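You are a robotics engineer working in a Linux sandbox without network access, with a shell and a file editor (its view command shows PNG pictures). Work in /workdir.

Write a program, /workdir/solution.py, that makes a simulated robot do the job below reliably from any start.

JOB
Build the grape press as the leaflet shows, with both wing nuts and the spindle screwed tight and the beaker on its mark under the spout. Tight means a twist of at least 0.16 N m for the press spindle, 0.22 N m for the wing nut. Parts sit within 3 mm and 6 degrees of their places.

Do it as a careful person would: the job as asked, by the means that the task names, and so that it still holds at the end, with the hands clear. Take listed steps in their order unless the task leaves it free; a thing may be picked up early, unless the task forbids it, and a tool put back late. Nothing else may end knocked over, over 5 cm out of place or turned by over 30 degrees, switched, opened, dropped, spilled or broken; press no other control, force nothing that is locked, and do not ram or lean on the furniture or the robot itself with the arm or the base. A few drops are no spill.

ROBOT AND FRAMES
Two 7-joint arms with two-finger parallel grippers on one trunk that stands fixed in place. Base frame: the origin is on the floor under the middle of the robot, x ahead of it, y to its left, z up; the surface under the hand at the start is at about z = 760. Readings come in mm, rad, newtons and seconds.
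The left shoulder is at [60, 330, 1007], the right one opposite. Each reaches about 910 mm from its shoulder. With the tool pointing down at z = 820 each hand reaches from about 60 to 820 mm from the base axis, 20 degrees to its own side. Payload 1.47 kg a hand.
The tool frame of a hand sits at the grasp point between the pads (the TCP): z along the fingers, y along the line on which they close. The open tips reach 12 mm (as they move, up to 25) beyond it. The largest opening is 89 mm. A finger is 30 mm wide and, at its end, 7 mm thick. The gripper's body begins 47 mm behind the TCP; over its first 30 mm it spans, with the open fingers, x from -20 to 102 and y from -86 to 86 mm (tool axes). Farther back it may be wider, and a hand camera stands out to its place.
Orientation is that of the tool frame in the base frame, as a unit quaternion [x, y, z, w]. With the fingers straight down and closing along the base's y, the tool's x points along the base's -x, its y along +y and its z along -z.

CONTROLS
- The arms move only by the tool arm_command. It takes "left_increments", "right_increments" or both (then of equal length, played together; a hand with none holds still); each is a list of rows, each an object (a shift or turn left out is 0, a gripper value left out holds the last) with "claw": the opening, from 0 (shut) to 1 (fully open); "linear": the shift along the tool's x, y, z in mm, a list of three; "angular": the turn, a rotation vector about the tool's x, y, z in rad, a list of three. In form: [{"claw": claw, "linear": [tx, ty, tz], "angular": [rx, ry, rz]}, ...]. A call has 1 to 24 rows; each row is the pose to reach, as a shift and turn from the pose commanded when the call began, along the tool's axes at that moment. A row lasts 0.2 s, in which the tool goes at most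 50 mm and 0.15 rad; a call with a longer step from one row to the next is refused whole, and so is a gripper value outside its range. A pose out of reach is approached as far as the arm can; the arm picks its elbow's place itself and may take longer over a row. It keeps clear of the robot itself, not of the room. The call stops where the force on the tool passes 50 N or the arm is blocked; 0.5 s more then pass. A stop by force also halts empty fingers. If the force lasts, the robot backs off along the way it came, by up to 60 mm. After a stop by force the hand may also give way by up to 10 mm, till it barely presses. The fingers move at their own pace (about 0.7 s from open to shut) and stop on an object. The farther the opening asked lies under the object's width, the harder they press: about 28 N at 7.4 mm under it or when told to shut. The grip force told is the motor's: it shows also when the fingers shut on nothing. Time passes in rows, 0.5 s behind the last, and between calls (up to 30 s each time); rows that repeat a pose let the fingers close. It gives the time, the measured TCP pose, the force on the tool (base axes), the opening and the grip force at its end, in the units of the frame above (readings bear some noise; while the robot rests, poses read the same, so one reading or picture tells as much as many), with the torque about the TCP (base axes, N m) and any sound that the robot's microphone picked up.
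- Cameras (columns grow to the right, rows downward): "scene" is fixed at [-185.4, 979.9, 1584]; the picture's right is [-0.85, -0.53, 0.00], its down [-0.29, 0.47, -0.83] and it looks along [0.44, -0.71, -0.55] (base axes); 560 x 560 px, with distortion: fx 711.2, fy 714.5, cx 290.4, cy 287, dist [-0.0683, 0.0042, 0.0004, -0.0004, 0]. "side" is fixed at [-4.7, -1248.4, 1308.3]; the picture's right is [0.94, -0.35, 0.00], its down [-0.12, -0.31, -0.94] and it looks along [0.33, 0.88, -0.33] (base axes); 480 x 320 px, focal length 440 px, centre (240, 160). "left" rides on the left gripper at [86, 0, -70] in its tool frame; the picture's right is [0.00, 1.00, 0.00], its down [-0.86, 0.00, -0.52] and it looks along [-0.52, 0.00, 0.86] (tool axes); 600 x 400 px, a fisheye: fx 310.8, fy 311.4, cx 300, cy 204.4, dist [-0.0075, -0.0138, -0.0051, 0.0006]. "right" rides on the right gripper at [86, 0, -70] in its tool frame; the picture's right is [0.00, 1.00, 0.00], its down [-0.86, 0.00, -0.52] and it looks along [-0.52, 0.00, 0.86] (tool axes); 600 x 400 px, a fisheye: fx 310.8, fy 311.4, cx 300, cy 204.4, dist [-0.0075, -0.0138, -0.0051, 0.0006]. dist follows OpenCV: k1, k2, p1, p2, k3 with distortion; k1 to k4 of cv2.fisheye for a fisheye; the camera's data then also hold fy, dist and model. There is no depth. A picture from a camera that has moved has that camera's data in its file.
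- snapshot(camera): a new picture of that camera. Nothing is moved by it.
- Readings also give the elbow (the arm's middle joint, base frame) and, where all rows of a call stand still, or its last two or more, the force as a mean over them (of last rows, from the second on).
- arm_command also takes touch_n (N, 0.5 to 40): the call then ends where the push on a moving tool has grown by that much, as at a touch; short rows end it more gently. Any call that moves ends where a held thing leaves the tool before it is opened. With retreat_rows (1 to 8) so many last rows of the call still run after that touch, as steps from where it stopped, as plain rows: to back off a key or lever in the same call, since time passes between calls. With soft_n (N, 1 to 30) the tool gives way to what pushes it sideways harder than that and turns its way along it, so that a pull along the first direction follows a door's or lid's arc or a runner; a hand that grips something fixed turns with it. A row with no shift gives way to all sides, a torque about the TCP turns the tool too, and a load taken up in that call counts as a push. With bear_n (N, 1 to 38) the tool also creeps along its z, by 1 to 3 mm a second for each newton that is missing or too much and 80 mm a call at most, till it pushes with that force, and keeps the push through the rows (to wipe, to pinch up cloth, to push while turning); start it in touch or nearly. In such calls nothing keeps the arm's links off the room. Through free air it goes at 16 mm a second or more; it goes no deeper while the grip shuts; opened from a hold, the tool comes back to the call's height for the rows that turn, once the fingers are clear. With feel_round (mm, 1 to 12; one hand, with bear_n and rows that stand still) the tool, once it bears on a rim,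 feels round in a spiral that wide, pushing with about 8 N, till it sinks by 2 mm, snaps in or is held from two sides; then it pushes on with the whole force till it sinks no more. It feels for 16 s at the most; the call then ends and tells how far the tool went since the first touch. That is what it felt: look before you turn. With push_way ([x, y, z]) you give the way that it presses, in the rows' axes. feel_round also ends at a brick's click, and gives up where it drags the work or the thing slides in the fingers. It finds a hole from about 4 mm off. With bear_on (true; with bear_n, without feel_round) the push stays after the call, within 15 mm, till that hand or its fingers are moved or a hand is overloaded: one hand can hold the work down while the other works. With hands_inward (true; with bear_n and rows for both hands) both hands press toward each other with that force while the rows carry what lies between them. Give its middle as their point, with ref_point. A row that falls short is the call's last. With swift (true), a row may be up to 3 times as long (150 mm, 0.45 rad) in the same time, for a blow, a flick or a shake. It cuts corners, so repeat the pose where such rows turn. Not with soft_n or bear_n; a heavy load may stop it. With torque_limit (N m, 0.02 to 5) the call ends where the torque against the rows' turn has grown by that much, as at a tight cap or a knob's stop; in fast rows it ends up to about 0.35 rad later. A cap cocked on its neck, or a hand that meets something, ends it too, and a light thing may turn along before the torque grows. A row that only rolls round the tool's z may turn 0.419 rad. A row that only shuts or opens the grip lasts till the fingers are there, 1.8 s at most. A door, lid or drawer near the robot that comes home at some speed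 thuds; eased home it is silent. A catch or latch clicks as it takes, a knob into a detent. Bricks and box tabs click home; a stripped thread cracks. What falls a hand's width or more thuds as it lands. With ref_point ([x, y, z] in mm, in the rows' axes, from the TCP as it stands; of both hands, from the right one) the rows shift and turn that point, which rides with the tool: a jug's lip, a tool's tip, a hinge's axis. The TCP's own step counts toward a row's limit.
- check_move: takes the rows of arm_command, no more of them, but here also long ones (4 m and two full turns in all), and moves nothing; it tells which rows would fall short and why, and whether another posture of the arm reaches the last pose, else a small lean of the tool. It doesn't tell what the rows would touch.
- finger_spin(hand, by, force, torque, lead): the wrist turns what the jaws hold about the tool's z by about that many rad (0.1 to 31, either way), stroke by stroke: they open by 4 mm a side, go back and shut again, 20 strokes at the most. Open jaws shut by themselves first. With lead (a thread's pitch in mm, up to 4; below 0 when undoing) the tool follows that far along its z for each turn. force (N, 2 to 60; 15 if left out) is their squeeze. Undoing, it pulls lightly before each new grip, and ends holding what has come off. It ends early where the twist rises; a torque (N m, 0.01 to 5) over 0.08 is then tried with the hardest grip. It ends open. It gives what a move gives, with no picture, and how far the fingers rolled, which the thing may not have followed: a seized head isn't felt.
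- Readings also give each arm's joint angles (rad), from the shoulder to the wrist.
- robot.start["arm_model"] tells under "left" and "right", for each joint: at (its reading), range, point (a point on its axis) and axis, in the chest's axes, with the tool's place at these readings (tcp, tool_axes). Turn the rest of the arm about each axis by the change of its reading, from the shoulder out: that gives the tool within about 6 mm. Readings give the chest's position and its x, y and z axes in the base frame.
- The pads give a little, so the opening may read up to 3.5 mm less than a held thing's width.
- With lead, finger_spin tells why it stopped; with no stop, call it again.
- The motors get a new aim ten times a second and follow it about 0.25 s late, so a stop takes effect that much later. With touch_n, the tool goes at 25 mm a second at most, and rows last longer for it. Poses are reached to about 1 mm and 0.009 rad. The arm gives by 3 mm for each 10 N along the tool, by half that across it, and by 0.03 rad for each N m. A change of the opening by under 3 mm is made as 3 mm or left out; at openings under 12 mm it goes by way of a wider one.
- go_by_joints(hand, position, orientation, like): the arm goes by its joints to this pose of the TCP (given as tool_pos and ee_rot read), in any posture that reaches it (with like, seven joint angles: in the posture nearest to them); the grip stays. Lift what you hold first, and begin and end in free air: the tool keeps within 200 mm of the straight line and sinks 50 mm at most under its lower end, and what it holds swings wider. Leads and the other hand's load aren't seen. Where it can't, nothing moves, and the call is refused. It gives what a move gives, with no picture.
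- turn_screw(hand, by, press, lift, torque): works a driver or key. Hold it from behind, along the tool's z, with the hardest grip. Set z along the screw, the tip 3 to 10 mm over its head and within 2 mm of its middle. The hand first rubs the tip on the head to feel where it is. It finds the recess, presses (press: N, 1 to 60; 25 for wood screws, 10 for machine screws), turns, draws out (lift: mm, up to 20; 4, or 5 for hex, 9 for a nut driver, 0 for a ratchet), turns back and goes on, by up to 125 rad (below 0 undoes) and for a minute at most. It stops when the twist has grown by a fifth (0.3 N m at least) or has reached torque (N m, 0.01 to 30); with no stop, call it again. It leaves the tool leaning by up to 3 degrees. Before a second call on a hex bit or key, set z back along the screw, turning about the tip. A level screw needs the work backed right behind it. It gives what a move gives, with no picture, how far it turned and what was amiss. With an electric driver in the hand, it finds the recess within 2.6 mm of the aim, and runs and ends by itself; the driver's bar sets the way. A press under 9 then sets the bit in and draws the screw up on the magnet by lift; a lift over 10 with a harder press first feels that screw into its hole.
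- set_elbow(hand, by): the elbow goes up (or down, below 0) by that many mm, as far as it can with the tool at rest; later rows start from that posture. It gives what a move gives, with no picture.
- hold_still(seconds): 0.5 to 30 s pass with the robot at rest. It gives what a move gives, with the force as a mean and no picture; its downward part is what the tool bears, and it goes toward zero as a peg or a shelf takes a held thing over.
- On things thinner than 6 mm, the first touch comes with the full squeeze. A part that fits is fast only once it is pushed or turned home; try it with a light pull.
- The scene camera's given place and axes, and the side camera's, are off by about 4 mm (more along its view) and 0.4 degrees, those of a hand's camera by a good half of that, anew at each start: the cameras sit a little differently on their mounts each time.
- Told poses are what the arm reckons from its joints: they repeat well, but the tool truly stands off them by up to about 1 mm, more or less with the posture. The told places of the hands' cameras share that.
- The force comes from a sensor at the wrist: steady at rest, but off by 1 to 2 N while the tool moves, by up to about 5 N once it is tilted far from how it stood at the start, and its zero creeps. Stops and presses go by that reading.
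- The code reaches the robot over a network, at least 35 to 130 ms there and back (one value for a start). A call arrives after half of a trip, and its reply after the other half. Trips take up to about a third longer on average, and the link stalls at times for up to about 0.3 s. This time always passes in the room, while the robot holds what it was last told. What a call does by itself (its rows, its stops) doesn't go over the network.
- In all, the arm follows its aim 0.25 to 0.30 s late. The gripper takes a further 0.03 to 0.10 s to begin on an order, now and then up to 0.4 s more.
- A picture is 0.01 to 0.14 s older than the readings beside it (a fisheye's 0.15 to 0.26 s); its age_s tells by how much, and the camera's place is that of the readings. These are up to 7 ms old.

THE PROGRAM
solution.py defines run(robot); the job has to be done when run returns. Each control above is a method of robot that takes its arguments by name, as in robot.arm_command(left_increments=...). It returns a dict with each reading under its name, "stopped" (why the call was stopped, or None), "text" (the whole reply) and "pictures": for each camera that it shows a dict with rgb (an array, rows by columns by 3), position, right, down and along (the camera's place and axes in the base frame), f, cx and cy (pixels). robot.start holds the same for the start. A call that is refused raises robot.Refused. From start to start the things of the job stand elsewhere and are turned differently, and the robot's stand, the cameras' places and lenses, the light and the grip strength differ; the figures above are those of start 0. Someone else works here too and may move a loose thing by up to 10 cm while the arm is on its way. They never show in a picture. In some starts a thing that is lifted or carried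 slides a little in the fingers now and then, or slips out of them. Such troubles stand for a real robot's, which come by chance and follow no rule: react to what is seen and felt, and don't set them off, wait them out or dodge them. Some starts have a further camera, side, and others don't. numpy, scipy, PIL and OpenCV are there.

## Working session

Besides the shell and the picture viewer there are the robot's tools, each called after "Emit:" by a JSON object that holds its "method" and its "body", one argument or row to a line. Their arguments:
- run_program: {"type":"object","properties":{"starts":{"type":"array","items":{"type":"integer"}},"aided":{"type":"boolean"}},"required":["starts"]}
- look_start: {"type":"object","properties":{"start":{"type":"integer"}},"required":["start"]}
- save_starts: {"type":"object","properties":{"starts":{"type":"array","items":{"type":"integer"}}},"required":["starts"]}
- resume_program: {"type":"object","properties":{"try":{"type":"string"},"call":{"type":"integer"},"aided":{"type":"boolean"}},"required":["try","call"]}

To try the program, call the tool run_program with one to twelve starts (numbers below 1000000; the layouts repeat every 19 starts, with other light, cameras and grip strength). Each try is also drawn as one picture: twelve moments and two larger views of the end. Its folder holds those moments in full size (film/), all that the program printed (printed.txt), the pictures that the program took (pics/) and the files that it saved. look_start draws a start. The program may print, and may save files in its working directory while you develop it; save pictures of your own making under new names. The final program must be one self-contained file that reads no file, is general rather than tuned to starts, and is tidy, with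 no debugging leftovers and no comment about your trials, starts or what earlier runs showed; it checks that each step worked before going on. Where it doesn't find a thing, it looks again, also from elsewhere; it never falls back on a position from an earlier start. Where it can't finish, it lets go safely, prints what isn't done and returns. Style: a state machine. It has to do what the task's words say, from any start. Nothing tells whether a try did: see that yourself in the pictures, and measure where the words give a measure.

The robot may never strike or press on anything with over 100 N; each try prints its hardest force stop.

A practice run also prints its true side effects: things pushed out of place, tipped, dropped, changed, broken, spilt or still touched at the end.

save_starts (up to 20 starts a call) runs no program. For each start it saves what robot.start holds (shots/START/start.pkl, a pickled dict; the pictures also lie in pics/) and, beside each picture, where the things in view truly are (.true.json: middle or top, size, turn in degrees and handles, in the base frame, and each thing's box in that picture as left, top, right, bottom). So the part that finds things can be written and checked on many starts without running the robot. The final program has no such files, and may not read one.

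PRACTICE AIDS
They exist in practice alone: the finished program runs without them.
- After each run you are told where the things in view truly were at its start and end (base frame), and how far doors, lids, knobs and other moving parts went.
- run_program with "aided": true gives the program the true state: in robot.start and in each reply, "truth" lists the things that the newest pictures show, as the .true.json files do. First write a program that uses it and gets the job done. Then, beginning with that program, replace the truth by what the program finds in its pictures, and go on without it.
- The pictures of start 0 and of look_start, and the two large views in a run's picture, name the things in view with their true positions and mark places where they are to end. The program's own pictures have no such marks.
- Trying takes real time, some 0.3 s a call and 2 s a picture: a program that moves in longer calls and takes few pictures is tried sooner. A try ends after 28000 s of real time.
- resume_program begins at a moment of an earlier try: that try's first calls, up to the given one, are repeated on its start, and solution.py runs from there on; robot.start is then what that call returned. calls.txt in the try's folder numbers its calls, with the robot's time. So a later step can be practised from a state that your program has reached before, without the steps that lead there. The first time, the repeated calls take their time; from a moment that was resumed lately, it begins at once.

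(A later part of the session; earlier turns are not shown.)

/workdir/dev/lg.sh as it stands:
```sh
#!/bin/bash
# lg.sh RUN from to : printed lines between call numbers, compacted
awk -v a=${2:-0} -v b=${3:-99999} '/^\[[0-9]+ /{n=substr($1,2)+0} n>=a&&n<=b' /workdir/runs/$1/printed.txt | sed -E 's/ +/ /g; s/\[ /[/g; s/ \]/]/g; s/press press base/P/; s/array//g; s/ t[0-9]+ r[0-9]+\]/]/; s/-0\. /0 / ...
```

```bash
cd /workdir && cat src/a_geom.py src/b_see.py
```

```text
"""Builds the grape press: staves, hoop, ring, plunger, yoke, wing nuts, spindle, beaker.

Lengths are in mm, angles in rad, poses are 4 x 4 matrices in the robot's base frame.
"""
import functools
import itertools
import math

import cv2
import numpy as np
from scipy import sparse
from scipy.spatial import ConvexHull
from scipy.spatial.transform import Rotation

EX, EY, EZ = np.eye(3)
TABLE = 760.0
BOARD = 770.0


# ---------------------------------------------------------------- poses

def unit(v):
    v = np.asarray(v, float)
    return v / (np.linalg.norm(v, axis=-1, keepdims=True) + 1e-12)


def cross(a, b):
    return a[..., [1, 2, 0]] * b[..., [2, 0, 1]] - a[..., [2, 0, 1]] * b[..., [1, 2, 0]]


def rot(vector):
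    return cv2.Rodrigues(np.asarray(vector, float))[0]


def rotvec(matrix):
    m = matrix
    axis = np.array([m[2, 1] - m[1, 2], m[0, 2] - m[2, 0], m[1, 0] - m[0, 1]]) / 2
    sine, cosine = math.sqrt(axis @ axis), (m[0, 0] + m[1, 1] + m[2, 2] - 1) / 2
    if cosine < -0.99:
        return Rotation.from_matrix(m[:3, :3]).as_rotvec()
    return axis * math.atan2(sine, cosine) / (sine + 1e-15)


def pose(position=(0, 0, 0), matrix=None):
    out = np.eye(4)
    out[:3, 3] = position
    if matrix is not None:
        out[:3, :3] = matrix
    return out


def flat(x, y, z, yaw=0.0):
    return pose((x, y, z), rot(EZ * yaw))


def turn(vector):
    return pose(matrix=rot(vector))


def inv(T):
    return pose(-T[:3, :3].T @ T[:3, 3], T[:3, :3].T)


def apply(T, points):
    return np.asarray(points, float) @ T[:3, :3].T + T[:3, 3]


def shifted(T, by):
    return pose(T[:3, 3] + by, T[:3, :3])


def nudged(T, twist, about):
    """T, shifted by twist[:3] and turned by twist[3:] about a point."""
    return pose(about + twist[:3]) @ turn(twist[3:]) @ pose(-about) @ T


def yaw_of(T):
    return math.atan2(T[1, 0], T[0, 0])


def tilt_of(T):
    return math.acos(np.clip(T[2, 2], -1, 1))


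def wrap(angle, period=2 * math.pi):
    return (angle + period / 2) % period - period / 2


def apart(A, B):
    """Distance and angle between two poses."""
    return np.linalg.norm(A[:3, 3] - B[:3, 3]), np.linalg.norm(rotvec(inv(A) @ B))


def frame(position, z, x):
    """The pose with this z axis whose x axis is nearest to x."""
    z = unit(z)
    y = unit(np.cross(z, x))
    return pose(position, np.column_stack([np.cross(y, z), y, z]))


def between(A, B, share):
    return pose(A[:3, 3] + share * (B[:3, 3] - A[:3, 3]), A[:3, :3] @ rot(share * rotvec(inv(A) @ B)))


def grid(*axes):
    return np.stack(np.meshgrid(*axes, indexing='ij'), -1).reshape(-1, len(axes)).astype(float)


def span(half, step):
    return np.arange(-int(half / step), int(half / step) + 1) * step


def circle(radius, z=0.0, n=24, phase=0.0):
    a = phase + np.arange(n) * 2 * math.pi / n
    return np.column_stack([radius * np.cos(a), radius * np.sin(a), np.full(n, float(z))])


# ---------------------------------------------------------------- shapes

class Solid:
    """A convex body: its corners and its faces as half spaces."""

    def __init__(self, corners, planes=None):
        self.corners = np.asarray(corners, float)
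        if planes is None:
            planes = ConvexHull(self.corners).equations
            planes = planes[np.unique(planes.round(4), axis=0, return_index=True)[1]]
        self.planes = planes
        self.centre = (self.corners.min(0) + self.corners.max(0)) / 2
        self.radius = np.linalg.norm(self.corners - self.centre, axis=1).max()

    def at(self, T):
        normals = self.planes[:, :3] @ T[:3, :3].T
        return Solid(apply(T, self.corners), np.column_stack([normals, self.planes[:, 3] - normals @ T[:3, 3]]))

    def distance(self, points):
        return (points @ self.planes[:, :3].T + self.planes[:, 3]).max(-1)

    def hides(self, points, eye, grow=-0.4):
        """Which points lie behind this body as seen from the eye."""
        way = points - eye
        t = np.clip(way @ (self.centre - eye) / (way * way).sum(1), 0, 1)
        near = np.linalg.norm(eye + way * t[:, None] - self.centre, axis=1) < self.radius + max(grow, 0)
        if near.any():
            start = self.planes[:, :3] @ eye + self.planes[:, 3] - grow
            slope = way[near] @ self.planes[:, :3].T
            t = -start / np.where(np.abs(slope) < 1e-9, 1e-9, slope)
            enter = np.where(slope < -1e-9, t, 0).max(1)
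            leave = np.where(slope > -1e-9, t, 1).min(1)
            near[near] = np.maximum(enter, 0) < np.minimum(leave, 1)
        return near


def block(x0, x1, y0, y1, z0, z1):
    return Solid(list(itertools.product((x0, x1), (y0, y1), (z0, z1))))


def drum(radius, z0, z1, top=None, n=16):
    return Solid(np.vstack([circle(radius, z0, n), circle(top or radius, z1, n)]))


def skin(solid, step, radius=0.0):
    """Balls spread over the surface of a convex solid."""
    points = []
    for corners in solid.corners[ConvexHull(solid.corners).simplices]:
        n = math.ceil(2 * np.linalg.norm(corners - np.roll(corners, 1, 0), axis=1).max() / step)
        shares = grid(range(n + 1), range(n + 1))
        shares = shares[shares.sum(1) <= n] / n
        points.append(corners[0] + shares @ (corners[1:] - corners[0]))
    points = np.vstack([solid.corners, *points])
    points = points[np.unique(np.floor(points / step), axis=0, return_index=True)[1]]
    return np.column_stack([points, np.full(len(points), radius)])


class Shape:
    """What a thing looks like (points on its edges) and the room it takes (convex solids).

    An edge row holds: point, direction, the normals of the two faces that meet there, and
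    whether the faces blend, so that the edge shows only as an outline.
    """

    def __init__(self, step=3.0):
        self.step = step
        self.edges = np.zeros((0, 13))
        self.solids = []

    def add(self, points, ways, n1, n2, smooth=False):
        points = np.atleast_2d(points)
        columns = [np.broadcast_to(unit(v), points.shape) for v in (ways, n1, n2)]
        rows = np.hstack([points, *columns, np.full((len(points), 1), float(smooth))])
        self.edges = np.vstack([self.edges, rows])
        return self

    def line(self, a, b, n1=EZ, n2=EZ, smooth=False):
        a, b = np.array(a, float), np.array(b, float)
        n = max(2, round(np.linalg.norm(b - a) / self.step))
        return self.add(a + np.outer((np.arange(n) + 0.5) / n, b - a), b - a, n1, n2, smooth)

    def outline(self, corners):
        for a, b in zip(corners, np.roll(corners, -1, 0)):
            self.line(a, b)
        return self

    def rim(self, radius, z, up=1, out=1, at=(0, 0, 0)):
        """A circular edge between a level face (up: 1 or -1) and a wall (out: 1, -1, or 0 for none)."""
        radial = circle(1, 0, max(16, 4 * round(1.6 * radius / self.step)))
        wall = radial * out if out else EZ * up
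        return self.add(radial * radius + EZ * z + at, np.cross(EZ, radial), EZ * up, wall)

    def wall(self, radius, z0, z1, top=None, at=(0, 0, 0), n=48):
        top = top or radius
        lean = EZ * (radius - top) / (z1 - z0)
        sides = [circle(1, 0, n, s * math.pi / n) + lean for s in (-1, 1)]
        low, high = circle(radius, z0, n) + at, circle(top, z1, n) + at
        count = max(2, round((z1 - z0) / self.step))
        for share in (np.arange(count) + 0.5) / count:
            self.add(low + share * (high - low), high - low, *sides, smooth=True)
        return self

    def cylinder(self, radius, z0, z1, at=(0, 0, 0), ends=(True, True)):
        self.wall(radius, z0, z1, at=at)
        for z, up, wanted in zip((z0, z1), (-1, 1), ends):
            if wanted:
                self.rim(radius, z, up, at=at)
        return self.fill(drum(radius, z0, z1).at(pose(at)))

    def prism(self, corners, z0, z1, T=np.eye(4), foot=True):
        """A convex polygon (anticlockwise), drawn out along z and placed at T."""
        low, high = [np.column_stack([corners, np.full(len(corners), z)]) for z in (z0, z1)]
        normals = unit(np.cross(np.roll(low, -1, 0) - low, EZ))
        part = Shape(self.step)
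        for i, normal in enumerate(normals):
            j = (i + 1) % len(low)
            part.line(high[i], high[j], EZ, normal).line(low[j], high[j], normal, normals[j])
            if foot:
                part.line(low[i], low[j], -EZ, normal)
        return self.join(part.fill(Solid(np.vstack([low, high]))), T)

    def box(self, x0, x1, y0, y1, z0, z1, foot=True):
        return self.prism([(x0, y0), (x1, y0), (x1, y1), (x0, y1)], z0, z1, foot=foot)

    def stack(self, *levels):
        """A convex body through rectangles, each given as half length, half width and height."""
        rings = [np.array([(-x, -y, z), (x, -y, z), (x, y, z), (-x, y, z)]) for x, y, z in levels]
        sides = [unit(np.cross(np.roll(a, -1, 0) - a, b - a)) for a, b in zip(rings, rings[1:])]
        faces = [[-EZ] * 4, *sides, [EZ] * 4]
        for i in range(4):
            for k in range(len(rings)):
                self.line(rings[k][i], rings[k][(i + 1) % 4], faces[k][i], faces[k + 1][i])
            for k, side in enumerate(sides):
                self.line(rings[k][i], rings[k + 1][i], side[i], side[i - 1])
        return self.fill(Solid(np.vstack(rings)))

    def fill(self, *solids):
        self.solids += solids
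        return self

    def join(self, other, T=np.eye(4)):
        rows = other.edges.copy()
        rows[:, :3] = apply(T, rows[:, :3])
        for i in (3, 6, 9):
            rows[:, i:i + 3] = rows[:, i:i + 3] @ T[:3, :3].T
        self.edges = np.vstack([self.edges, rows])
        return self.fill(*self.bodies(T, other))

    def bodies(self, T, other=None):
        return [s.at(T) for s in (other or self).solids]

    def facing(self, eyes):
        """For each eye (in the shape's own frame), which edge rows are turned towards it."""
        a, b = [eyes @ n.T - (n * self.edges[:, :3]).sum(1) for n in (self.edges[:, 6:9], self.edges[:, 9:12])]
        return np.where(self.edges[:, 12] > 0, a * b < 0, np.maximum(a, b) > 4)

    def seen_from(self, eye):
        rows = self.edges[self.facing(eye)]
        for solid in self.solids:
            rows = rows[~solid.hides(rows[:, :3], eye)]
        return rows


# ---------------------------------------------------------------- seeing

MOUNT = frame((86, 0, -70), (-0.517, 0, 0.856), EY)
LOOSE = (10, 10, 10, 0.4, 0.4, 0.4)
LEVEL = (10, 10, 0.1, 1e-4, 1e-4, 0.2)


def finger_tip(gap):
    """How far the fingers reach beyond the TCP at an opening."""
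    return math.sqrt(60 ** 2 - (gap / 2 - 8.5) ** 2) - 35.7


def finger_bodies(gap):
    """The fingers and the palm, as far as they block the hand camera's view."""
    tip, bodies = finger_tip(gap), [block(-30, 30, -55, 55, -150, -47)]
    for s in (-1, 1):
        side = [(0, 1), (7.5, 1), (14, -28), (14, -46), (0, -46)]
        bodies.append(Solid([(x, s * (gap / 2 + y), tip + z) for x in (-16, 16) for y, z in side]))
        bodies.append(block(-30, 19, s * (gap / 2 - 2), s * 90, -80, tip - 42))
    return bodies


class Camera:
    """A hand's camera. Its mount is put right by looking at the press from several sides."""

    def __init__(self):
        self.mount = MOUNT.copy()


class View:
    """One fisheye picture, with the pose of the tool that carried the camera."""

    def __init__(self, picture, camera, tool, gap):
        self.camera, self.tool = camera, tool
        self.rgb = np.asarray(picture['rgb'])
        self.size = np.array(self.rgb.shape[1::-1])
        self.focal = np.array([picture['f'], picture.get('fy', picture['f'])])
        self.centre = np.array([picture['cx'], picture['cy']])
        self.dist = np.asarray(picture['dist'], float)
        gain = 150 / np.percentile(self.rgb[60:-100, 100:-100].max(2), 80)
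        self.tone = cv2.GaussianBlur(np.sqrt(self.rgb.astype(np.float32) * np.float32(gain) + 8), (0, 0), 0.6)
        self.fingers = [s.at(tool) for s in finger_bodies(gap)]
        self.maps = {}

    @property
    def pose(self):
        return self.tool @ self.camera.mount

    def project(self, points, at=None):
        at = self.pose if at is None else at
        c = (points - at[:3, 3]) @ at[:3, :3]
        r = np.hypot(c[..., 0], c[..., 1]) + 1e-9
        t = np.arctan2(r, c[..., 2])
        scale = t * np.polyval([*self.dist[3::-1], 1], np.minimum(t * t, 2)) / r
        return c[..., :2] * scale[..., None] * self.focal + self.centre

    def rays(self, uv, at=None):
        at = self.pose if at is None else at
        xy = (uv - self.centre) / self.focal
        t = bent = np.linalg.norm(xy, axis=-1, keepdims=True) + 1e-9
        for _ in range(6):
            t = bent / np.polyval([*self.dist[3::-1], 1], t * t)
        return np.concatenate([xy * np.sin(t) / bent, np.cos(t)], -1) @ at[:3, :3].T

    def within(self, uv):
        return ((uv > 4) & (uv < self.size - 5)).all(-1) & (np.linalg.norm(uv - self.centre, axis=-1) < 305)

    def shows(self, points, blockers=()):
        """Which points (n x 3) are in the picture and hidden neither by the fingers nor by the blockers."""
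        eye, clear = self.pose[:3, 3], self.within(self.project(points))
        for solid in (*self.fingers, *blockers):
            if clear.any():
                clear[clear] = ~solid.hides(points[clear], eye)
        return clear

    def read(self, image, uv):
        index = np.clip(np.rint(uv).astype(int), 0, self.size - 1)
        return image[index[..., 1], index[..., 0]]

    def cached(self, key, make):
        if key not in self.maps:
            self.maps[key] = make()
        return self.maps[key]

    def thin_edges(self):
        """The picture's edges, one pixel wide, as complex numbers: twice the angle of their normal."""
        gx, gy = [cv2.Sobel(self.tone, cv2.CV_32F, *d, scale=1 / 8) for d in ((1, 0), (0, 1))]
        twice = cv2.GaussianBlur(np.dstack([(gx * gx - gy * gy).sum(2), 2 * (gx * gy).sum(2)]), (0, 0), 0.7)
        twice = twice[..., 0] + 1j * twice[..., 1]
        strength, angle = np.sqrt(np.abs(twice)).astype(np.float32), np.angle(twice) / 2
        v, u = np.indices(strength.shape, np.float32)
        ridge = np.ones(strength.shape, bool)
        for s in (-1, 1):
            ridge &= strength >= cv2.remap(strength, (u + s * np.cos(angle)).astype(np.float32),
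                                           (v + s * np.sin(angle)).astype(np.float32), cv2.INTER_LINEAR)
        floor = 0.04 + 1.2 * np.median(strength)
        return np.clip((strength - floor) / 0.3, 0, 1) * ridge * np.exp(2j * angle)

    def field(self, blur):
        """The edges, spread out so that a shape still scores when it is a few pixels off."""
        def make():
            edges = self.cached('edges', self.thin_edges)
            spread = cv2.GaussianBlur(np.dstack([edges.real, edges.imag]).astype(np.float32), (0, 0), blur)
            spread *= 2.5 * blur
            return (spread / np.maximum(1, np.linalg.norm(spread, axis=2, keepdims=True))).reshape(-1, 2).T.copy()
        return self.cached(('field', blur), make)

    def corners(self):
        """How much edges of differing directions crowd round each pixel, from 0 to 1."""
        def make():
            edges = self.cached('edges', self.thin_edges)
            parts = cv2.GaussianBlur(np.dstack([edges.real, edges.imag, np.abs(edges)]).astype(np.float32), (0, 0), 6)
            return np.clip((parts[..., 2] - np.hypot(parts[..., 0], parts[..., 1])) / 0.12, 0, 1)
        return self.cached('corners', make)

    def tint(self, name):
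        """Where the picture has a colour, from 0 to 1."""
        def make():
            hue, pure, light = cv2.split(cv2.cvtColor((self.tone ** 2 - 8) / 150, cv2.COLOR_RGB2HSV))
            green = (hue > 75) & (hue < 185) & (pure > 0.14)
            mask = {'red': ((hue < 19) | (hue > 335)) & (pure > 0.35),
                    'warm': (hue > 19) & (hue < 58) & (pure > 0.2),
                    'black': (light < 0.52) & (pure < 0.62) & ~green,
                    'grey': (light > 0.35) & (pure < 0.42) & ~green,
                    'white': (light > 0.8) & (pure < 0.3) & ~green,
                    'enamel': ((hue > 185) & (hue < 320)) | ((light > 0.3) & (pure < 0.36) & ~green)}[name]
            return cv2.GaussianBlur(mask.astype(np.float32), (0, 0), 1.0)
        return self.cached(name, make)

    def nearest_edges(self, uv, along, reach):
        """Looks across each expected edge; gives the offset of the edge found and how clear it is."""
        across = along[:, ::-1] * (-1, 1)
        steps = np.arange(-reach - 1.5, reach + 1.6, 0.5)
        lines = uv[:, None] + across[:, None] * steps[:, None]
        strips = [cv2.remap(self.tone, (lines + k * along[:, None]).astype(np.float32), None, cv2.INTER_LINEAR)
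                  for k in (-1, 0, 1)]
        profile = sum(strips) / 3
        slope = np.linalg.norm(profile[:, 3:] - profile[:, :-3], axis=2)
        lengthwise = np.linalg.norm(strips[2] - strips[0], axis=2) * 0.75
        steps = (steps[3:] + steps[:-3]) / 2
        peak = (slope[:, 1:-1] >= slope[:, 2:]) & (slope[:, 1:-1] > slope[:, :-2])
        peak &= lengthwise[:, 2:-3] + lengthwise[:, 3:-2] < 1.4 * slope[:, 1:-1]
        merit = peak * np.minimum(slope[:, 1:-1], 2.5) * np.exp(-(steps[1:-1] / reach) ** 2)
        i, row = merit.argmax(1) + 1, np.arange(len(uv))
        before, top, after = slope[row, i - 1], slope[row, i], slope[row, i + 1]
        offset = steps[i] + np.clip(0.25 * (before - after) / np.minimum(before - 2 * top + after, -1e-6), -0.25, 0.25)
        return offset, np.clip((top - 0.2) / 0.7, 0, 1) * (merit.max(1) > 0)


class Fit:
    """Draws a shape onto its edges in some pictures.

    give: how far (mm, rad) the pose is expected to be off, along and about the given axes,
    which pass through the shape's middle or through a pivot.
    """

    def __init__(self, shape, T, views, give=LOOSE, axes=np.eye(3), blockers=(), camera=None, pivot=None):
        self.shape, self.T, self.views, self.blockers, self.camera = shape, T, views, blockers, camera
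        self.axes = np.kron(np.eye(2), axes)
        self.stiffness = 1 / np.array([*give, 3, 3, 3, 0.01, 0.01, 0.01, *(0.3, 0.3, 0.3, 1e-3, 1e-3, 1e-3) * len(views)])
        self.moved = np.zeros(len(self.stiffness))
        self.middle = shape.edges[:, :3].mean(0) if pivot is None else pivot
        self.match = self.evidence = 0.0
        self.seen = [None] * len(views)

    def eye(self, k):
        view = self.views[k]
        return nudged(view.pose, self.moved[12 + 6 * k:18 + 6 * k], view.pose[:3, 3])

    def measure(self, k, reach, anew):
        """The visible edge points of one view: place, plane normal per pixel, offset, clearness, length."""
        view, eye = self.views[k], self.eye(k)
        if anew:
            rows = self.shape.seen_from(apply(inv(self.T), eye[:3, 3]))
            self.seen[k] = rows[view.shows(apply(self.T, rows[:, :3]), self.blockers)]
        points, ways = apply(self.T, self.seen[k][:, :3]), self.seen[k][:, 3:6] @ self.T[:3, :3].T
        if not len(points):
            return points, points, *np.zeros((3, 0))
        uv = view.project(points, eye)
        along = view.project(points + ways, eye) - uv
        offset, clear = view.nearest_edges(uv, unit(along), reach)
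        normal = np.cross(unit(points - eye[:3, 3]), ways)
        length = np.linalg.norm(normal, axis=1)
        normal = unit(normal)
        gain = ((view.project(points + normal, eye) - uv) * unit(along)[:, ::-1] * (-1, 1)).sum(1)
        return points, normal * gain[:, None], offset, clear, length

    def step(self, reach, anew):
        middle, blocks, offsets, weights = apply(self.T, self.middle), [], [], []
        for k, view in enumerate(self.views):
            points, normal, offset, clear, length = self.measure(k, reach, anew)
            rows = np.zeros((len(points), len(self.moved)))
            rows[:, :6] = np.hstack([normal, np.cross(points - middle, normal)]) @ self.axes
            own = -np.hstack([normal, np.cross(points - view.pose[:3, 3], normal)])
            rows[:, 12 + 6 * k:18 + 6 * k] = own
            if view.camera is self.camera:
                rows[:, 6:12] = own @ np.kron(np.eye(2), view.tool[:3, :3])
            blocks.append(rows), offsets.append(offset), weights.append(clear * length)
        rows, offset, weight = np.vstack(blocks), np.concatenate(offsets), np.concatenate(weights)
        change, scale = np.zeros(len(self.moved)), 0.15 + reach / 5
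        for widen in (2, 1, 1):
            trust = weight / (1 + ((rows @ change - offset) / (scale * widen)) ** 2) / (0.6 + reach / 4) ** 2
            change = np.linalg.solve(rows.T @ (rows * trust[:, None]) + np.diag(self.stiffness ** 2),
                                     rows.T @ (offset * trust) - self.stiffness ** 2 * self.moved)
        self.moved += change
        self.T = nudged(self.T, self.axes @ change[:6], middle)
        if self.camera:
            self.camera.mount = nudged(self.camera.mount, change[6:12], self.camera.mount[:3, 3])

    def run(self, *reaches):
        """Gives itself, with match (the share of the edges that were found) and evidence (their length)."""
        for i, reach in enumerate(reaches if self.views else ()):
            self.step(reach, i % 2 == 0)
        found = total = 0.0
        for k in range(len(self.views)):
            _, _, offset, clear, length = self.measure(k, 1.5, True)
            found += (length * np.minimum(1, 2 * clear) * np.exp(-(offset / 1.1) ** 4)).sum()
            total += length.sum()
        self.match = found / (total + 4)
        self.evidence = (found - 0.4 * total) * self.shape.step
        return self


def sweep(shape, middle, views, centre, rotations, shifts, blur):
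    """Scores a shape, its middle near a centre, for every rotation (rows) and shift (columns)."""
    scores = np.zeros((len(rotations), len(shifts)), np.float32)
    for view in views:
        which, row = np.nonzero(shape.facing((view.pose[:3, 3] - centre) @ rotations + middle))
        points = centre + np.einsum('nij,nj->ni', rotations[which], shape.edges[row, :3] - middle)
        uv = view.project(points)
        keep = view.within(uv)
        if not keep.any():
            continue
        which, row, points, uv = which[keep], row[keep], points[keep], uv[keep]
        _, first, column = np.unique(np.rint(uv) @ (1, view.size[0]), return_index=True, return_inverse=True)
        slope = view.project(points[first, None] + np.eye(3)) - uv[first, None]
        ways = np.einsum('nij,nj->ni', rotations[which], shape.edges[row, 3:6])
        along = np.einsum('ni,ni->n', ways, (slope @ (1, 1j) / np.linalg.norm(slope, axis=(1, 2))[:, None])[column])
        twice = -along ** 2 / (np.abs(along) + 1e-9)
        u, v = [np.clip(np.rint(uv[first, i, None] + slope[..., i] @ shifts.T), 0, view.size[i] - 1) for i in (0, 1)]
        index = (u + v * view.size[0]).astype(np.int32)
        for field, values in zip(view.field(blur), (twice.real, twice.imag)):
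            weights = sparse.csr_matrix((values.astype(np.float32), (which, column)), (len(rotations), len(first)))
            scores += weights @ field[index]
        scores -= 0.2 * np.bincount(which, np.abs(along), len(rotations))[:, None]
    return scores
```

```bash
cd /workdir && dev/lg.sh 017_start2 150 215; sed -n 180,200p runs/017_start2/calls.txt | cut -c1-400
```

```text
[150] seat  | feel free [0.1 0.1 2.6] F[-1. -0.2 2.9]
[154] release 
[156] check  | P v[31] m0.83 e1215 d[0.8 -0.7 0.3 0 -0.1 -0.] | refit stave v[31] m0.85 e69 d[0.1 -0.2 -0.2 0 -0.4 0.1] | off [0.4 -0.4 -0.1 -0.1 -0.5 0.1]
[158] seated 
[158] next_step === 4 stave
[158] plan  | right w9 c0.43/0.17 0>0 final [333. 220. 808.]
[158] approach  | refit stave v[32] m0.81 e80 d[0.5 -0.2 0.1 0 0.5 -0.2]
[163] grasp  | feel free [0 0 -0.6] F[-0.2 0 -0.3] | shut 9.2 F[0.1 0.1 -0.1]
[167] transport 
[171] align  | hand stave v33 m0.68 d[-0.5 -0.1 -0.2 0 0.1 -0.1] | P v[33] m0.82 e1520 d[0.2 -0.6 0 0 -0.1 0.]
[173] seat  | feel free [0.6 0.2 2.6] F[-2.1 -0.9 5.3]
[177] release 
[179] check  | P v[34] m0.86 e1560 d[0.5 -0.5 0 0 -0.1 -0.] | refit stave v[34] m0.82 e70 d[-0.2 0.1 0.4 0.4 0 0.5] | off [0.1 0.4 0.4 0.4 0.1 0.3]
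[181] seated 
[181] next_step === 5 stave
[181] plan  | right w9 c0.37/0.26 1>0 final [277. 220. 808.]
[181] approach  | refit stave v[35] m0.49 e18 d[1.2 -0.4 0 0. 0.1 -3.5]
[186] grasp  | feel free [-0.7 0.2 0.4] F[-0.1 0.2 -0.1] | shut 9.2 F[1.3 0.3 -0.2]
[190] transport 
[194] align  | ! 195 ['heard: thud, thud'] | hand stave v36 m0.40 d[0.6 0.8 -0.4 -0.6 0.7 -0.6] | P v[36] m0.12 e-930 d[0.6 1.8 0 0 0 -0.9] |stave, align: the press is not where it was
[196] recover  | feel free [0.3 0.1 0.6] F[-0.2 0.3 -0.4]
[202] find  | search stave v[37, 38, 39] {'unusual': False} 0.8s [] | search stave v[37, 38, 39] {'unusual': True} 4.5s [] | search stave v[40, 41, 42] {'unusual': False} 0.8s [] | search stave v[40, 41, 42] {'unusual': True} 5.4s [] | search stave v[43, 44, 45] {'unusual': False} 0.8s [(([234. , 247.4, 766.9]), ([0.72, 0.7 , -0.03]), 6)]
180 288.8 s hold_still
181 288.9 s snapshot
182 290.3 s arm_command
183 292.6 s go_by_joints
184 293.7 s arm_command
185 294.8 s hold_still
186 294.9 s snapshot
187 297.5 s arm_command
188 298.4 s arm_command
189 300.9 s arm_command
190 302.1 s arm_command
191 304.6 s arm_command
192 305.8 s arm_command
193 309.3 s go_by_joints
194 310.8 s arm_command
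195 311.9 s hold_still
196 312.0 s snapshot
197 313.3 s arm_command
198 316.7 s go_by_joints
199 317.8 s arm_command
200 322.0 s arm_command
```

```bash
cd /workdir && OPENBLAS_NUM_THREADS=1 python3 dev/fits.py 017_start2 35,35f,36,36f,34f,37f; ls runs/017_start2 runs/017_start2/film; head -c 1500 dev/fits.py
```

```text
runs/017_start2:
calls.txt
film
film.png
log.pkl
pics
printed.txt
solution.py

runs/017_start2/film:
00_0s.png
01_24s.png
02_69s.png
03_94s.png
04_135s.png
05_168s.png
06_240s.png
07_301s.png
08_415s.png
09_516s.png
10_697s.png
11_740s.png
# usage: fits.py RUNDIR view[,view..] [size] : overlays of logged fits (cyan = result)
exec(open('/workdir/dev/t.py').read())
KINDS={k.name:k for k in (PRESS,LEAFLET,RACK,MAT,STAVE,YOKE,PLUNGER,SPINDLE,RING,HOOP,BEAKER,NUT)}
V,D=loadlog(sys.argv[1]); ims=[]; size=int(sys.argv[3]) if len(sys.argv)>3 else 450
for tok in sys.argv[2].split(','):
    full=tok.endswith('f'); n=int(tok.rstrip('f'))
    fs=[f for f in D['fits'] if n in f[2] and (full or f[1] not in('press base','leaflet','rack tray','mat tray'))]
    items=[(KINDS[f[1]].shape,f[4]) for f in fs]
    if full or not items: ims.append(overlay(V[n],[],size,box=(100,0,500,400),text=tok))
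    else: ims.append(overlay(V[n],items,size,pad=25,text=tok+' '+fs[0][0]))
sheet(ims,min(len(ims),1800//size))
```

View /workdir/pics/a.png

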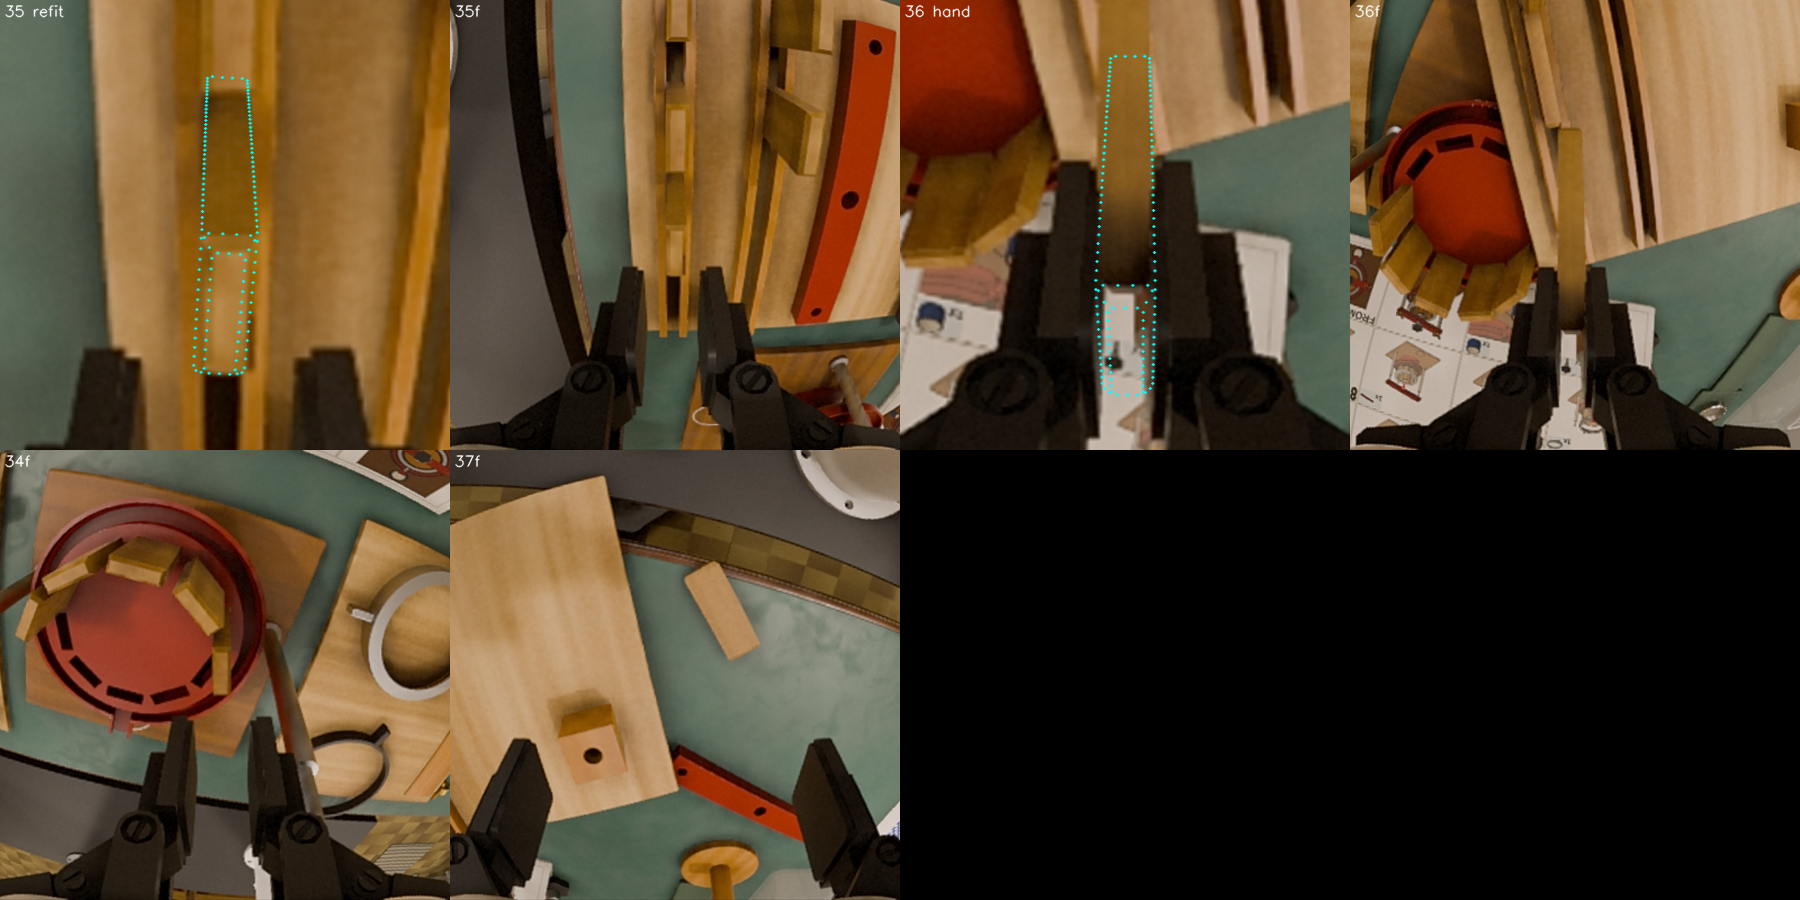

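```bash
cd /workdir && grep -n -v '^\[\|^    ' runs/017_start0/printed.txt | head -30; grep -n '===' runs/017_start0/printed.txt; grep -n '^    !' runs/017_start0/printed.txt | cut -c1-200 | head -20
```

```text
228:stave, seat: it does not go in
231:stave, recover: the right arm was stopped on its way
294:stave, seat: it does not go in
300:stave, plan: no grip fits in
305:stave, plan: no grip fits in
363:top ring, transport: it has left the fingers
450:wing nut, transport: it found no way there; nothing moved
488:END calls 776 t1258 real 1082 cpu 91 left 4
489:Traceback (most recent call last):
490:  File "<frozen runpy>", line 203, in _run_module_as_main
491:  File "<frozen runpy>", line 88, in _run_code
494:  File "solution.py", line 2084, in run
497:  File "solution.py", line 1610, in run
499:  File "solution.py", line 2067, in f
501:  File "solution.py", line 1884, in screw
508:ValueError: Number of samples, -5, must be non-negative.
19:[63 t109 r92] next_step === 0 stave
39:[88 t151 r121] next_step === 1 stave
59:[111 t184 r147] next_step === 2 stave
79:[134 t220 r177] next_step === 3 stave
99:[157 t257 r205] next_step === 4 stave
119:[179 t293 r235] next_step === 5 stave
139:[202 t328 r262] next_step === 6 stave
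159:[224 t369 r298] next_step === 7 stave
179:[244 t401 r324] next_step === 8 stave
255:[382 t609 r509] next_step === 9 stave
331:[543 t864 r745] next_step === 10 lower hoop
353:[577 t920 r790] next_step === 11 top ring
386:[623 t988 r844] next_step === 12 plunger
406:[647 t1025 r874] next_step === 13 yoke
426:[672 t1062 r907] next_step === 14 wing nut
230:    ! 346 ['stopped in row 2 (right hand): the held thing left the tool; the commanded pose is now the measured one']
362:    ! 589 ['stopped in row 1 (right hand): the held thing left the tool; the commanded pose is now the measured one']
480:    ! 765 ['left hand out of reach, approached as far as the arm can: row 9 (row 9: joint 7 at its end (1 is at the shoulder); short by 0.0 mm and 0.07 rad)']
486:    ! 775 ['left hand out of reach, approached as far as the arm can: row 7 (row 7: joint 7 at its end (1 is at the shoulder); short by 0.0 mm and 0.314 rad)']
```

```bash
cd /workdir && grep -n -v '^\[\|^    ' runs/017_start15/printed.txt | head -30;  grep '===' runs/017_start15/printed.txt; grep -n '^    !' runs/017_start15/printed.txt | cut -c1-200 | head; grep -h 'refit stave' runs/017_start{0,15,2}/printed.txt | sed -E 's/ +/ /g; s/\[ /[/g' | awk '{print $4,$(NF)}' | tr '\n' ' '
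```

```text
333:END calls 433 t663 real 559 cpu 30 left 4
334:Traceback (most recent call last):
335:  File "<frozen runpy>", line 203, in _run_module_as_main
336:  File "<frozen runpy>", line 88, in _run_code
339:  File "solution.py", line 2084, in run
342:  File "solution.py", line 1610, in run
344:  File "solution.py", line 2067, in f
346:  File "solution.py", line 1891, in screw
349:IndexError: list index out of range
[64 t101 r89] next_step === 0 stave
[88 t137 r115] next_step === 1 stave
[110 t167 r138] next_step === 2 stave
[133 t202 r167] next_step === 3 stave
[156 t237 r197] next_step === 4 stave
[179 t271 r227] next_step === 5 stave
[201 t306 r256] next_step === 6 stave
[223 t343 r288] next_step === 7 stave
[245 t379 r316] next_step === 8 stave
[267 t414 r346] next_step === 9 stave
[290 t448 r374] next_step === 10 lower hoop
[322 t495 r414] next_step === 11 top ring
[344 t532 r444] next_step === 12 plunger
[368 t569 r477] next_step === 13 yoke
[392 t605 r509] next_step === 14 wing nut
327:    ! 426 ['left hand out of reach, approached as far as the arm can: row 7 (row 7: joint 7 at its end (1 is at the shoulder); short by 1.0 mm and 0.192 rad)']
m0.82 0.2] m0.80 0.1] m0.83 -0.1] m0.84 -0.1] m0.78 0.5] m0.86 0.1] m0.79 0.3] m0.81 0.5] m0.78 0.5] m0.83 ] m0.78 0.3] m0.81 -0.2] m0.72 0.6] m0.84 0.5] m0.74 0.4] m0.88 0.2] m0.77 -0.2] m0.82 0.6] m0.84 0.2] m0.80 -0.2] m0.77 0.4] m0.87 -0.3] m0.82 -0.2] m0.81 ] m0.76 -0.2] m0.77 -0.2] m0.78 0.4] m0.69 -0.4] m0.69 1.8] m0.75 -0.5] m0.80 -0.2] m0.78 -0.2] m0.81 0.5] m0.74 -0.1] m0.80 -0.1] m0.76 -0.6] m0.84 -0.2] m0.80 0.7] m0.81 ] m0.74 -0.7] m0.82 -0.7] m0.84 0.2] m0.80 -0.1] m0.84 0.3] m0.74 0.1] m0.82 0.1] m0.83 -0.1] m0.84 -0.1] m0.74 -0.2] m0.85 0.1] m0.81 -0.2] m0.82 0.5] m0.49 -3.5] m0.28 ] m0.37 -0.2] 
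```

```bash
cd /workdir && dev/lg.sh 017_start0 244 440; dev/lg.sh 017_start0 577 610;  dev/lg.sh 017_start0 672 780
```

```text
[244] seated 
[244] next_step === 8 stave
[244] plan  | right w9 c0.43/0.15 15>15 final [333. 374. 808.]
[244] approach  | refit stave v[44] m0.77 e68 d[0. 0.4 0 0.1 -0.2 -0.2]
[248] grasp  | feel free [0.1 0.5 -0.] F[0.2 -0.3 0.] | shut 8.8 F[0.2 0.2 0.]
[252] transport 
[255] align  | hand stave v45 m0.59 d[0.5 -0.2 0.8 0.1 -0.1 -0.1] | P v[45] m0.82 e1311 d[0.2 0 0.1 0 0 0.2]
[257] seat  | feel touch [0.7 0.8 5.9] F[0.5 -0.8 0.7] | feel touch [-0.1 -0.1 5.9] F[0.2 -1.1 1.3] | feel touch [-0.6 0.2 19.1] F[-0.4 -0.7 0.5] | feel touch [0. -0.1 18.7] F[-0.1 -0.6 0.] | feel touch [0.4 -0.4 20.4] F[-0.2 -0.9 0.4] | feel touch [0.1 0 20.4] F[0. -0.9 1.1] | feel touch [1.1 -0.5 19.5] F[0.8 -1.3 0.2] | feel touch [0. 0.1 19.5] F[1.8 -2.7 1.2] | feel touch [1.2 0 5.6] F[1.6 -0.9 1.2] | feel touch [-0.3 0.1 5.6] F[1.2 -0.5 1.] | feel touch [0 0.8 5.7] F[1.2 0.1 1.3] | feel touch [0. 0.2 5.7] F[1. 0.2 0.8] | feel touch [-0.1 0.3 5.7] F[-0.1 0.2 0.7] | feel touch [0.1 0.2 5.7] F[0.4 -0.6 0.6] | feel touch [0.2 0.3 21.7] F[0.1 0.1 0.4] | feel touch [0.3 0.4 21.6] F[0.4 -0.3 0.4] | feel touch [0.4 0.1 21.6] F[-0.2 -0.1 0.6] | feel touch [0.1 0.2 21.5] F[0.2 -0.6 0.9] | feel touch [0.6 0.6 21.7] F[0.7 0.1 0.] | feel touch [0. 0 21.7] F[0.5 0.2 0.3] | feel touch [0.2 0.7 21.6] F[0.1 -0.4 0.8] | feel touch [-0.3 -0.1 21.6] F[0.4 -0.4 0.6] | feel touch [0. 0.2 21.5] F[0.5 -0.2 0.6] | feel touch [0. 0 21.5] F[-0.1 -0.4 0.6] | feel touch [-0.1 0.9 21.6] F[0.3 -0.7 0.5] | feel touch [0.3 0.3 21.6] F[0.4 -0.5 1.1] | feel touch [0.1 0.2 21.3] F[0. -0.5 0.6] | feel touch [0.2 0.4 21.3] F[0.7 -0.2 0.5] | feel touch [0.2 0.6 21.] F[0.5 -0.3 0.1] | feel touch [-0.1 0.7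 5.3] F[-0.6 2.2 1.5] | feel free [-0.2 0.3 5.2] F[-1.2 0.3 10.] | feel touch [-0.8 1.6 18.7] F[-0.4 0.8 0.9] | feel touch [-0.4 -0.1 5.1] F[-0.2 0.5 1.3] | feel touch [0.1 0.1 5.1] F[-0.4 0.1 0.7] | feel touch [0.3 1.2 21.3] F[0.6 -0.5 0.7] | feel touch [-0.1 0 21.3] F[0.4 -0.4 0.4] |stave, seat: it does not go in
[343] recover  | ! 346 ['stopped in row 2 (right hand): the held thing left the tool; the commanded pose is now the measured one'] |stave, recover: the right arm was stopped on its way
[346] recover 
[348] find  | search stave v[46, 47, 48] {'unusual': False} 1.1s [] | search stave v[46, 47, 48] {'unusual': True} 5.6s [(([333.1, 373.4, 807.9]), ([0., 0., 1.]), -1)]
[359] plan  | right w9 c0.45/0.15 15>15 final [333. 373. 808.]
[359] approach  | refit stave v[49] m0.82 e88 d[0.1 0.1 0 -0.2 0.1 0.6]
[364] grasp  | feel free [0.1 0.2 0.3] F[0.1 0.3 0.1] | shut 8.8 F[0.2 0.4 0.3]
[368] transport 
[372] align  | hand stave v50 m0.65 d[0.2 -0.3 -0.1 0.1 0.3 -0.] | P v[50] m0.81 e1337 d[-1. 0.7 0.1 0 0. 0.3]
[374] seat  | feel free [0 0.1 2.6] F[-1.2 -1.3 7.2]
[378] release 
[380] check  | P v[51] m0.80 e1365 d[-1.2 0.7 0.3 0 0.1 0.4] | refit stave v[51] m0.84 e83 d[0. 0.5 0.5 0.3 0.1 0.2] | off [0 0.4 0.4 0.2 0 0.1]
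[382] seated 
[382] next_step === 9 stave
[382] plan  | right w9 c0.49/0.10 15>15 final [278. 374. 808.]
[382] approach  | refit stave v[52] m0.80 e85 d[0.3 0.1 0.1 -0.2 -0.2 -0.2]
[385] grasp  | feel free [0.4 -0.1 -0.1] F[0.4 -0.1 0.1] | shut 9.1 F[-0.4 0.1 0.]
[389] transport 
[393] align  | hand stave v53 m0.58 d[2.1 -0.3 -0.3 0.2 1.9 0.] | P v[53] m0.80 e1419 d[0.7 -0.1 0.1 0 0 0.2]
[395] seat  | feel touch [0.4 0.1 21.4] F[0. 0.2 0.4] | feel touch [0.3 0 21.4] F[0. -0.3 0.8] | feel touch [-0.2 0.7 21.3] F[0.2 0 0.5] | feel touch [0.2 0.2 21.3] F[-0.2 0.2 0.2] | feel touch [0.4 0.2 21.5] F[0.2 -0.5 0.5] | feel touch [-0.5 -0.5 21.6] F[0.2 -0.5 0.9] | feel touch [0.8 0 21.6] F[0.1 0.1 1.2] | feel touch [0.2 0.1 21.6] F[-0.1 -0.1 0.9] | feel touch [0.7 -0.9 8.3] F[1.7 0.3 -0.2] | feel touch [0.1 0.4 8.2] F[1.6 -0.2 0.5] | feel touch [0.6 -0.1 8.2] F[-0.2 0 1.3] | feel touch [-0.2 0 8.2] F[0.6 -0.3 1.] | feel touch [-0.5 0.1 8.1] F[-1.2 0.4 0.9] | feel touch [0. -0.1 8.1] F[-0.6 0.4 0.8] | feel touch [0.1 0.1 23.3] F[-2.8 -1.3 1.9] | feel touch [0.3 -0.2 24.2] F[-0.1 0 2.1] | feel touch [-0.2 -0.7 24.1] F[0. -0.4 2.1] | feel touch [0.5 0.8 24.4] F[0. -0.3 0.2] | feel touch [0.1 -0.3 24.] F[0.1 -0.1 0.1] | feel touch [0.2 -0.1 23.9] F[-0.5 -0.4 1.5] | feel touch [0.2 -0.5 23.9] F[0. 0 0.9] | feel touch [0.1 0.1 23.6] F[0. 0.4 0.2] | feel touch [0.2 1.2 8.] F[0.3 0.9 1.1] | feel touch [-0.2 0 7.9] F[0.2 0.6 1.5] | feel touch [0.7 -0.1 23.5] F[0.4 0.3 0.4] | feel touch [0. -0.2 23.3] F[0.1 0.1 0.3] |stave, seat: it does not go in

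[577] seated 
[577] next_step === 11 top ring
[577] plan  | right w7 c0.48/0.21 0>0 final [482. -272. 780.]
[577] approach  | refit top ring v[75] m0.78 e210 d[0 0.2 -0.7 -0.8 -0.1 -0.2]
[584] grasp  | feel touch [-0.2 0.3 2.4] F[0.4 0.4 0.7] | shut 8.0 F[0.5 0.6 0.4]
[588] transport  | ! 589 ['stopped in row 1 (right hand): the held thing left the tool; the commanded pose is now the measured one'] |top ring, transport: it has left the fingers
[589] recover 
[591] find  | search top ring v[76, 77, 78] {'unusual': False} 0.8s [(([481.1, -272.3, 779.7]), ([-0., -0., 1.]), 90)]
[602] plan  | right w7 c0.48/0.21 0>0 final [481. -272. 780.]
[602] approach  | refit top ring v[79] m0.71 e181 d[-0.1 0.1 0.1 0.2 -0.2 -0.]
[606] grasp  | feel free [-0.5 -0.2 0.9] F[0.2 -0.2 0.3] | shut 8.0 F[0.1 0.3 0.2]
[610] transport 

[672] seated 
[672] next_step === 14 wing nut
[672] plan  | right w22 c1.40/0.18 3>0 PERCH [432. -459. 768.]
[672] approach  | refit wing nut v[88] m0.82 e79 d[-0.5 0.2 0.1 0.6 0.3 0.2]
[677] grasp  | feel free [0.2 -0.3 0.6] F[-0.3 -0.1 0.4] | shut 22.0 F[-0.2 0 0.3]
[681] transport 
[686] align  | hand wing nut v89 m0.72 d[-0.2 0.4 0.4 0.4 0.3 -1.4]
[688] seat  | feel touch [0. 0.3 2.6] F[-0.3 0.2 1.]
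[692] release 
[694] find  | search wing nut v[90, 91, 92] {'unusual': False} 3.3s [(([333.4, 190.2, 790.8]), ([0.03, -1. , -0.09]), 1)]
[705] plan  | right w40 c1.46/0.04 36>60 final [333. 190. 791.]
[705] approach  | refit wing nut v[93] m0.77 e79 d[0.1 0.6 0.3 1.5 -1.1 0.4]
[709] grasp  | feel free [-0.8 -0.3 0.] F[-0.3 0.3 0.5] | shut 39.9 F[-0.4 0.5 0.4]
[713] transport  |wing nut, transport: it found no way there; nothing moved
[716] recover  | feel free [0.1 0 -0.1] F[-0.3 0.6 0.6]
[720] find  | search wing nut v[94, 95, 96] {'unusual': False} 3.3s [(([333.3, 189.3, 790.9]), ([0. , -1. , -0.06]), -180)]
[731] plan  | right w40 c1.78/0.04 34>60 final [333. 189. 791.]
[731] approach  | refit wing nut v[97] m0.77 e79 d[0. 0.3 0.1 0.3 -1.4 -0.2]
[735] grasp  | feel free [0.6 -0.2 -0.4] F[-0.7 0.4 0.6] | shut 39.9 F[-0.9 0.3 0.3]
[739] transport 
[743] align  | hand wing nut v98 m0.69 d[0 -0.4 0.2 0.4 -0.4 -0.8] | P v[98] m0.69 e115 d[-0.2 0.9 -0.1 0 0 0.1]
[745] seat  | feel touch [-0.3 0.3 3.2] F[-1.1 0.7 0.3]
[749] release 
[751] check  | P v[99] m0.75 e376 d[0.8 0.3 0.1 0 0 0.3] | refit wing nut v[99] m0.77 e60 d[-0.1 -0.2 -0.3 -0.2 -0.3 1.1] | off [-0.6 0.4 0.2 -0.3 -0.3 -0.]
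[753] seated 
[753] take_head  | P v[100] m0.66 e673 d[0. 0 -0.1 0 0.1 0.] | refit wing nut v[100] m0.74 e63 d[-0.3 0.1 -0.4 0.1 -0.2 -0.7] | feel free [0.4 0.1 0.] F[1.1 -0.1 -1.6]
```

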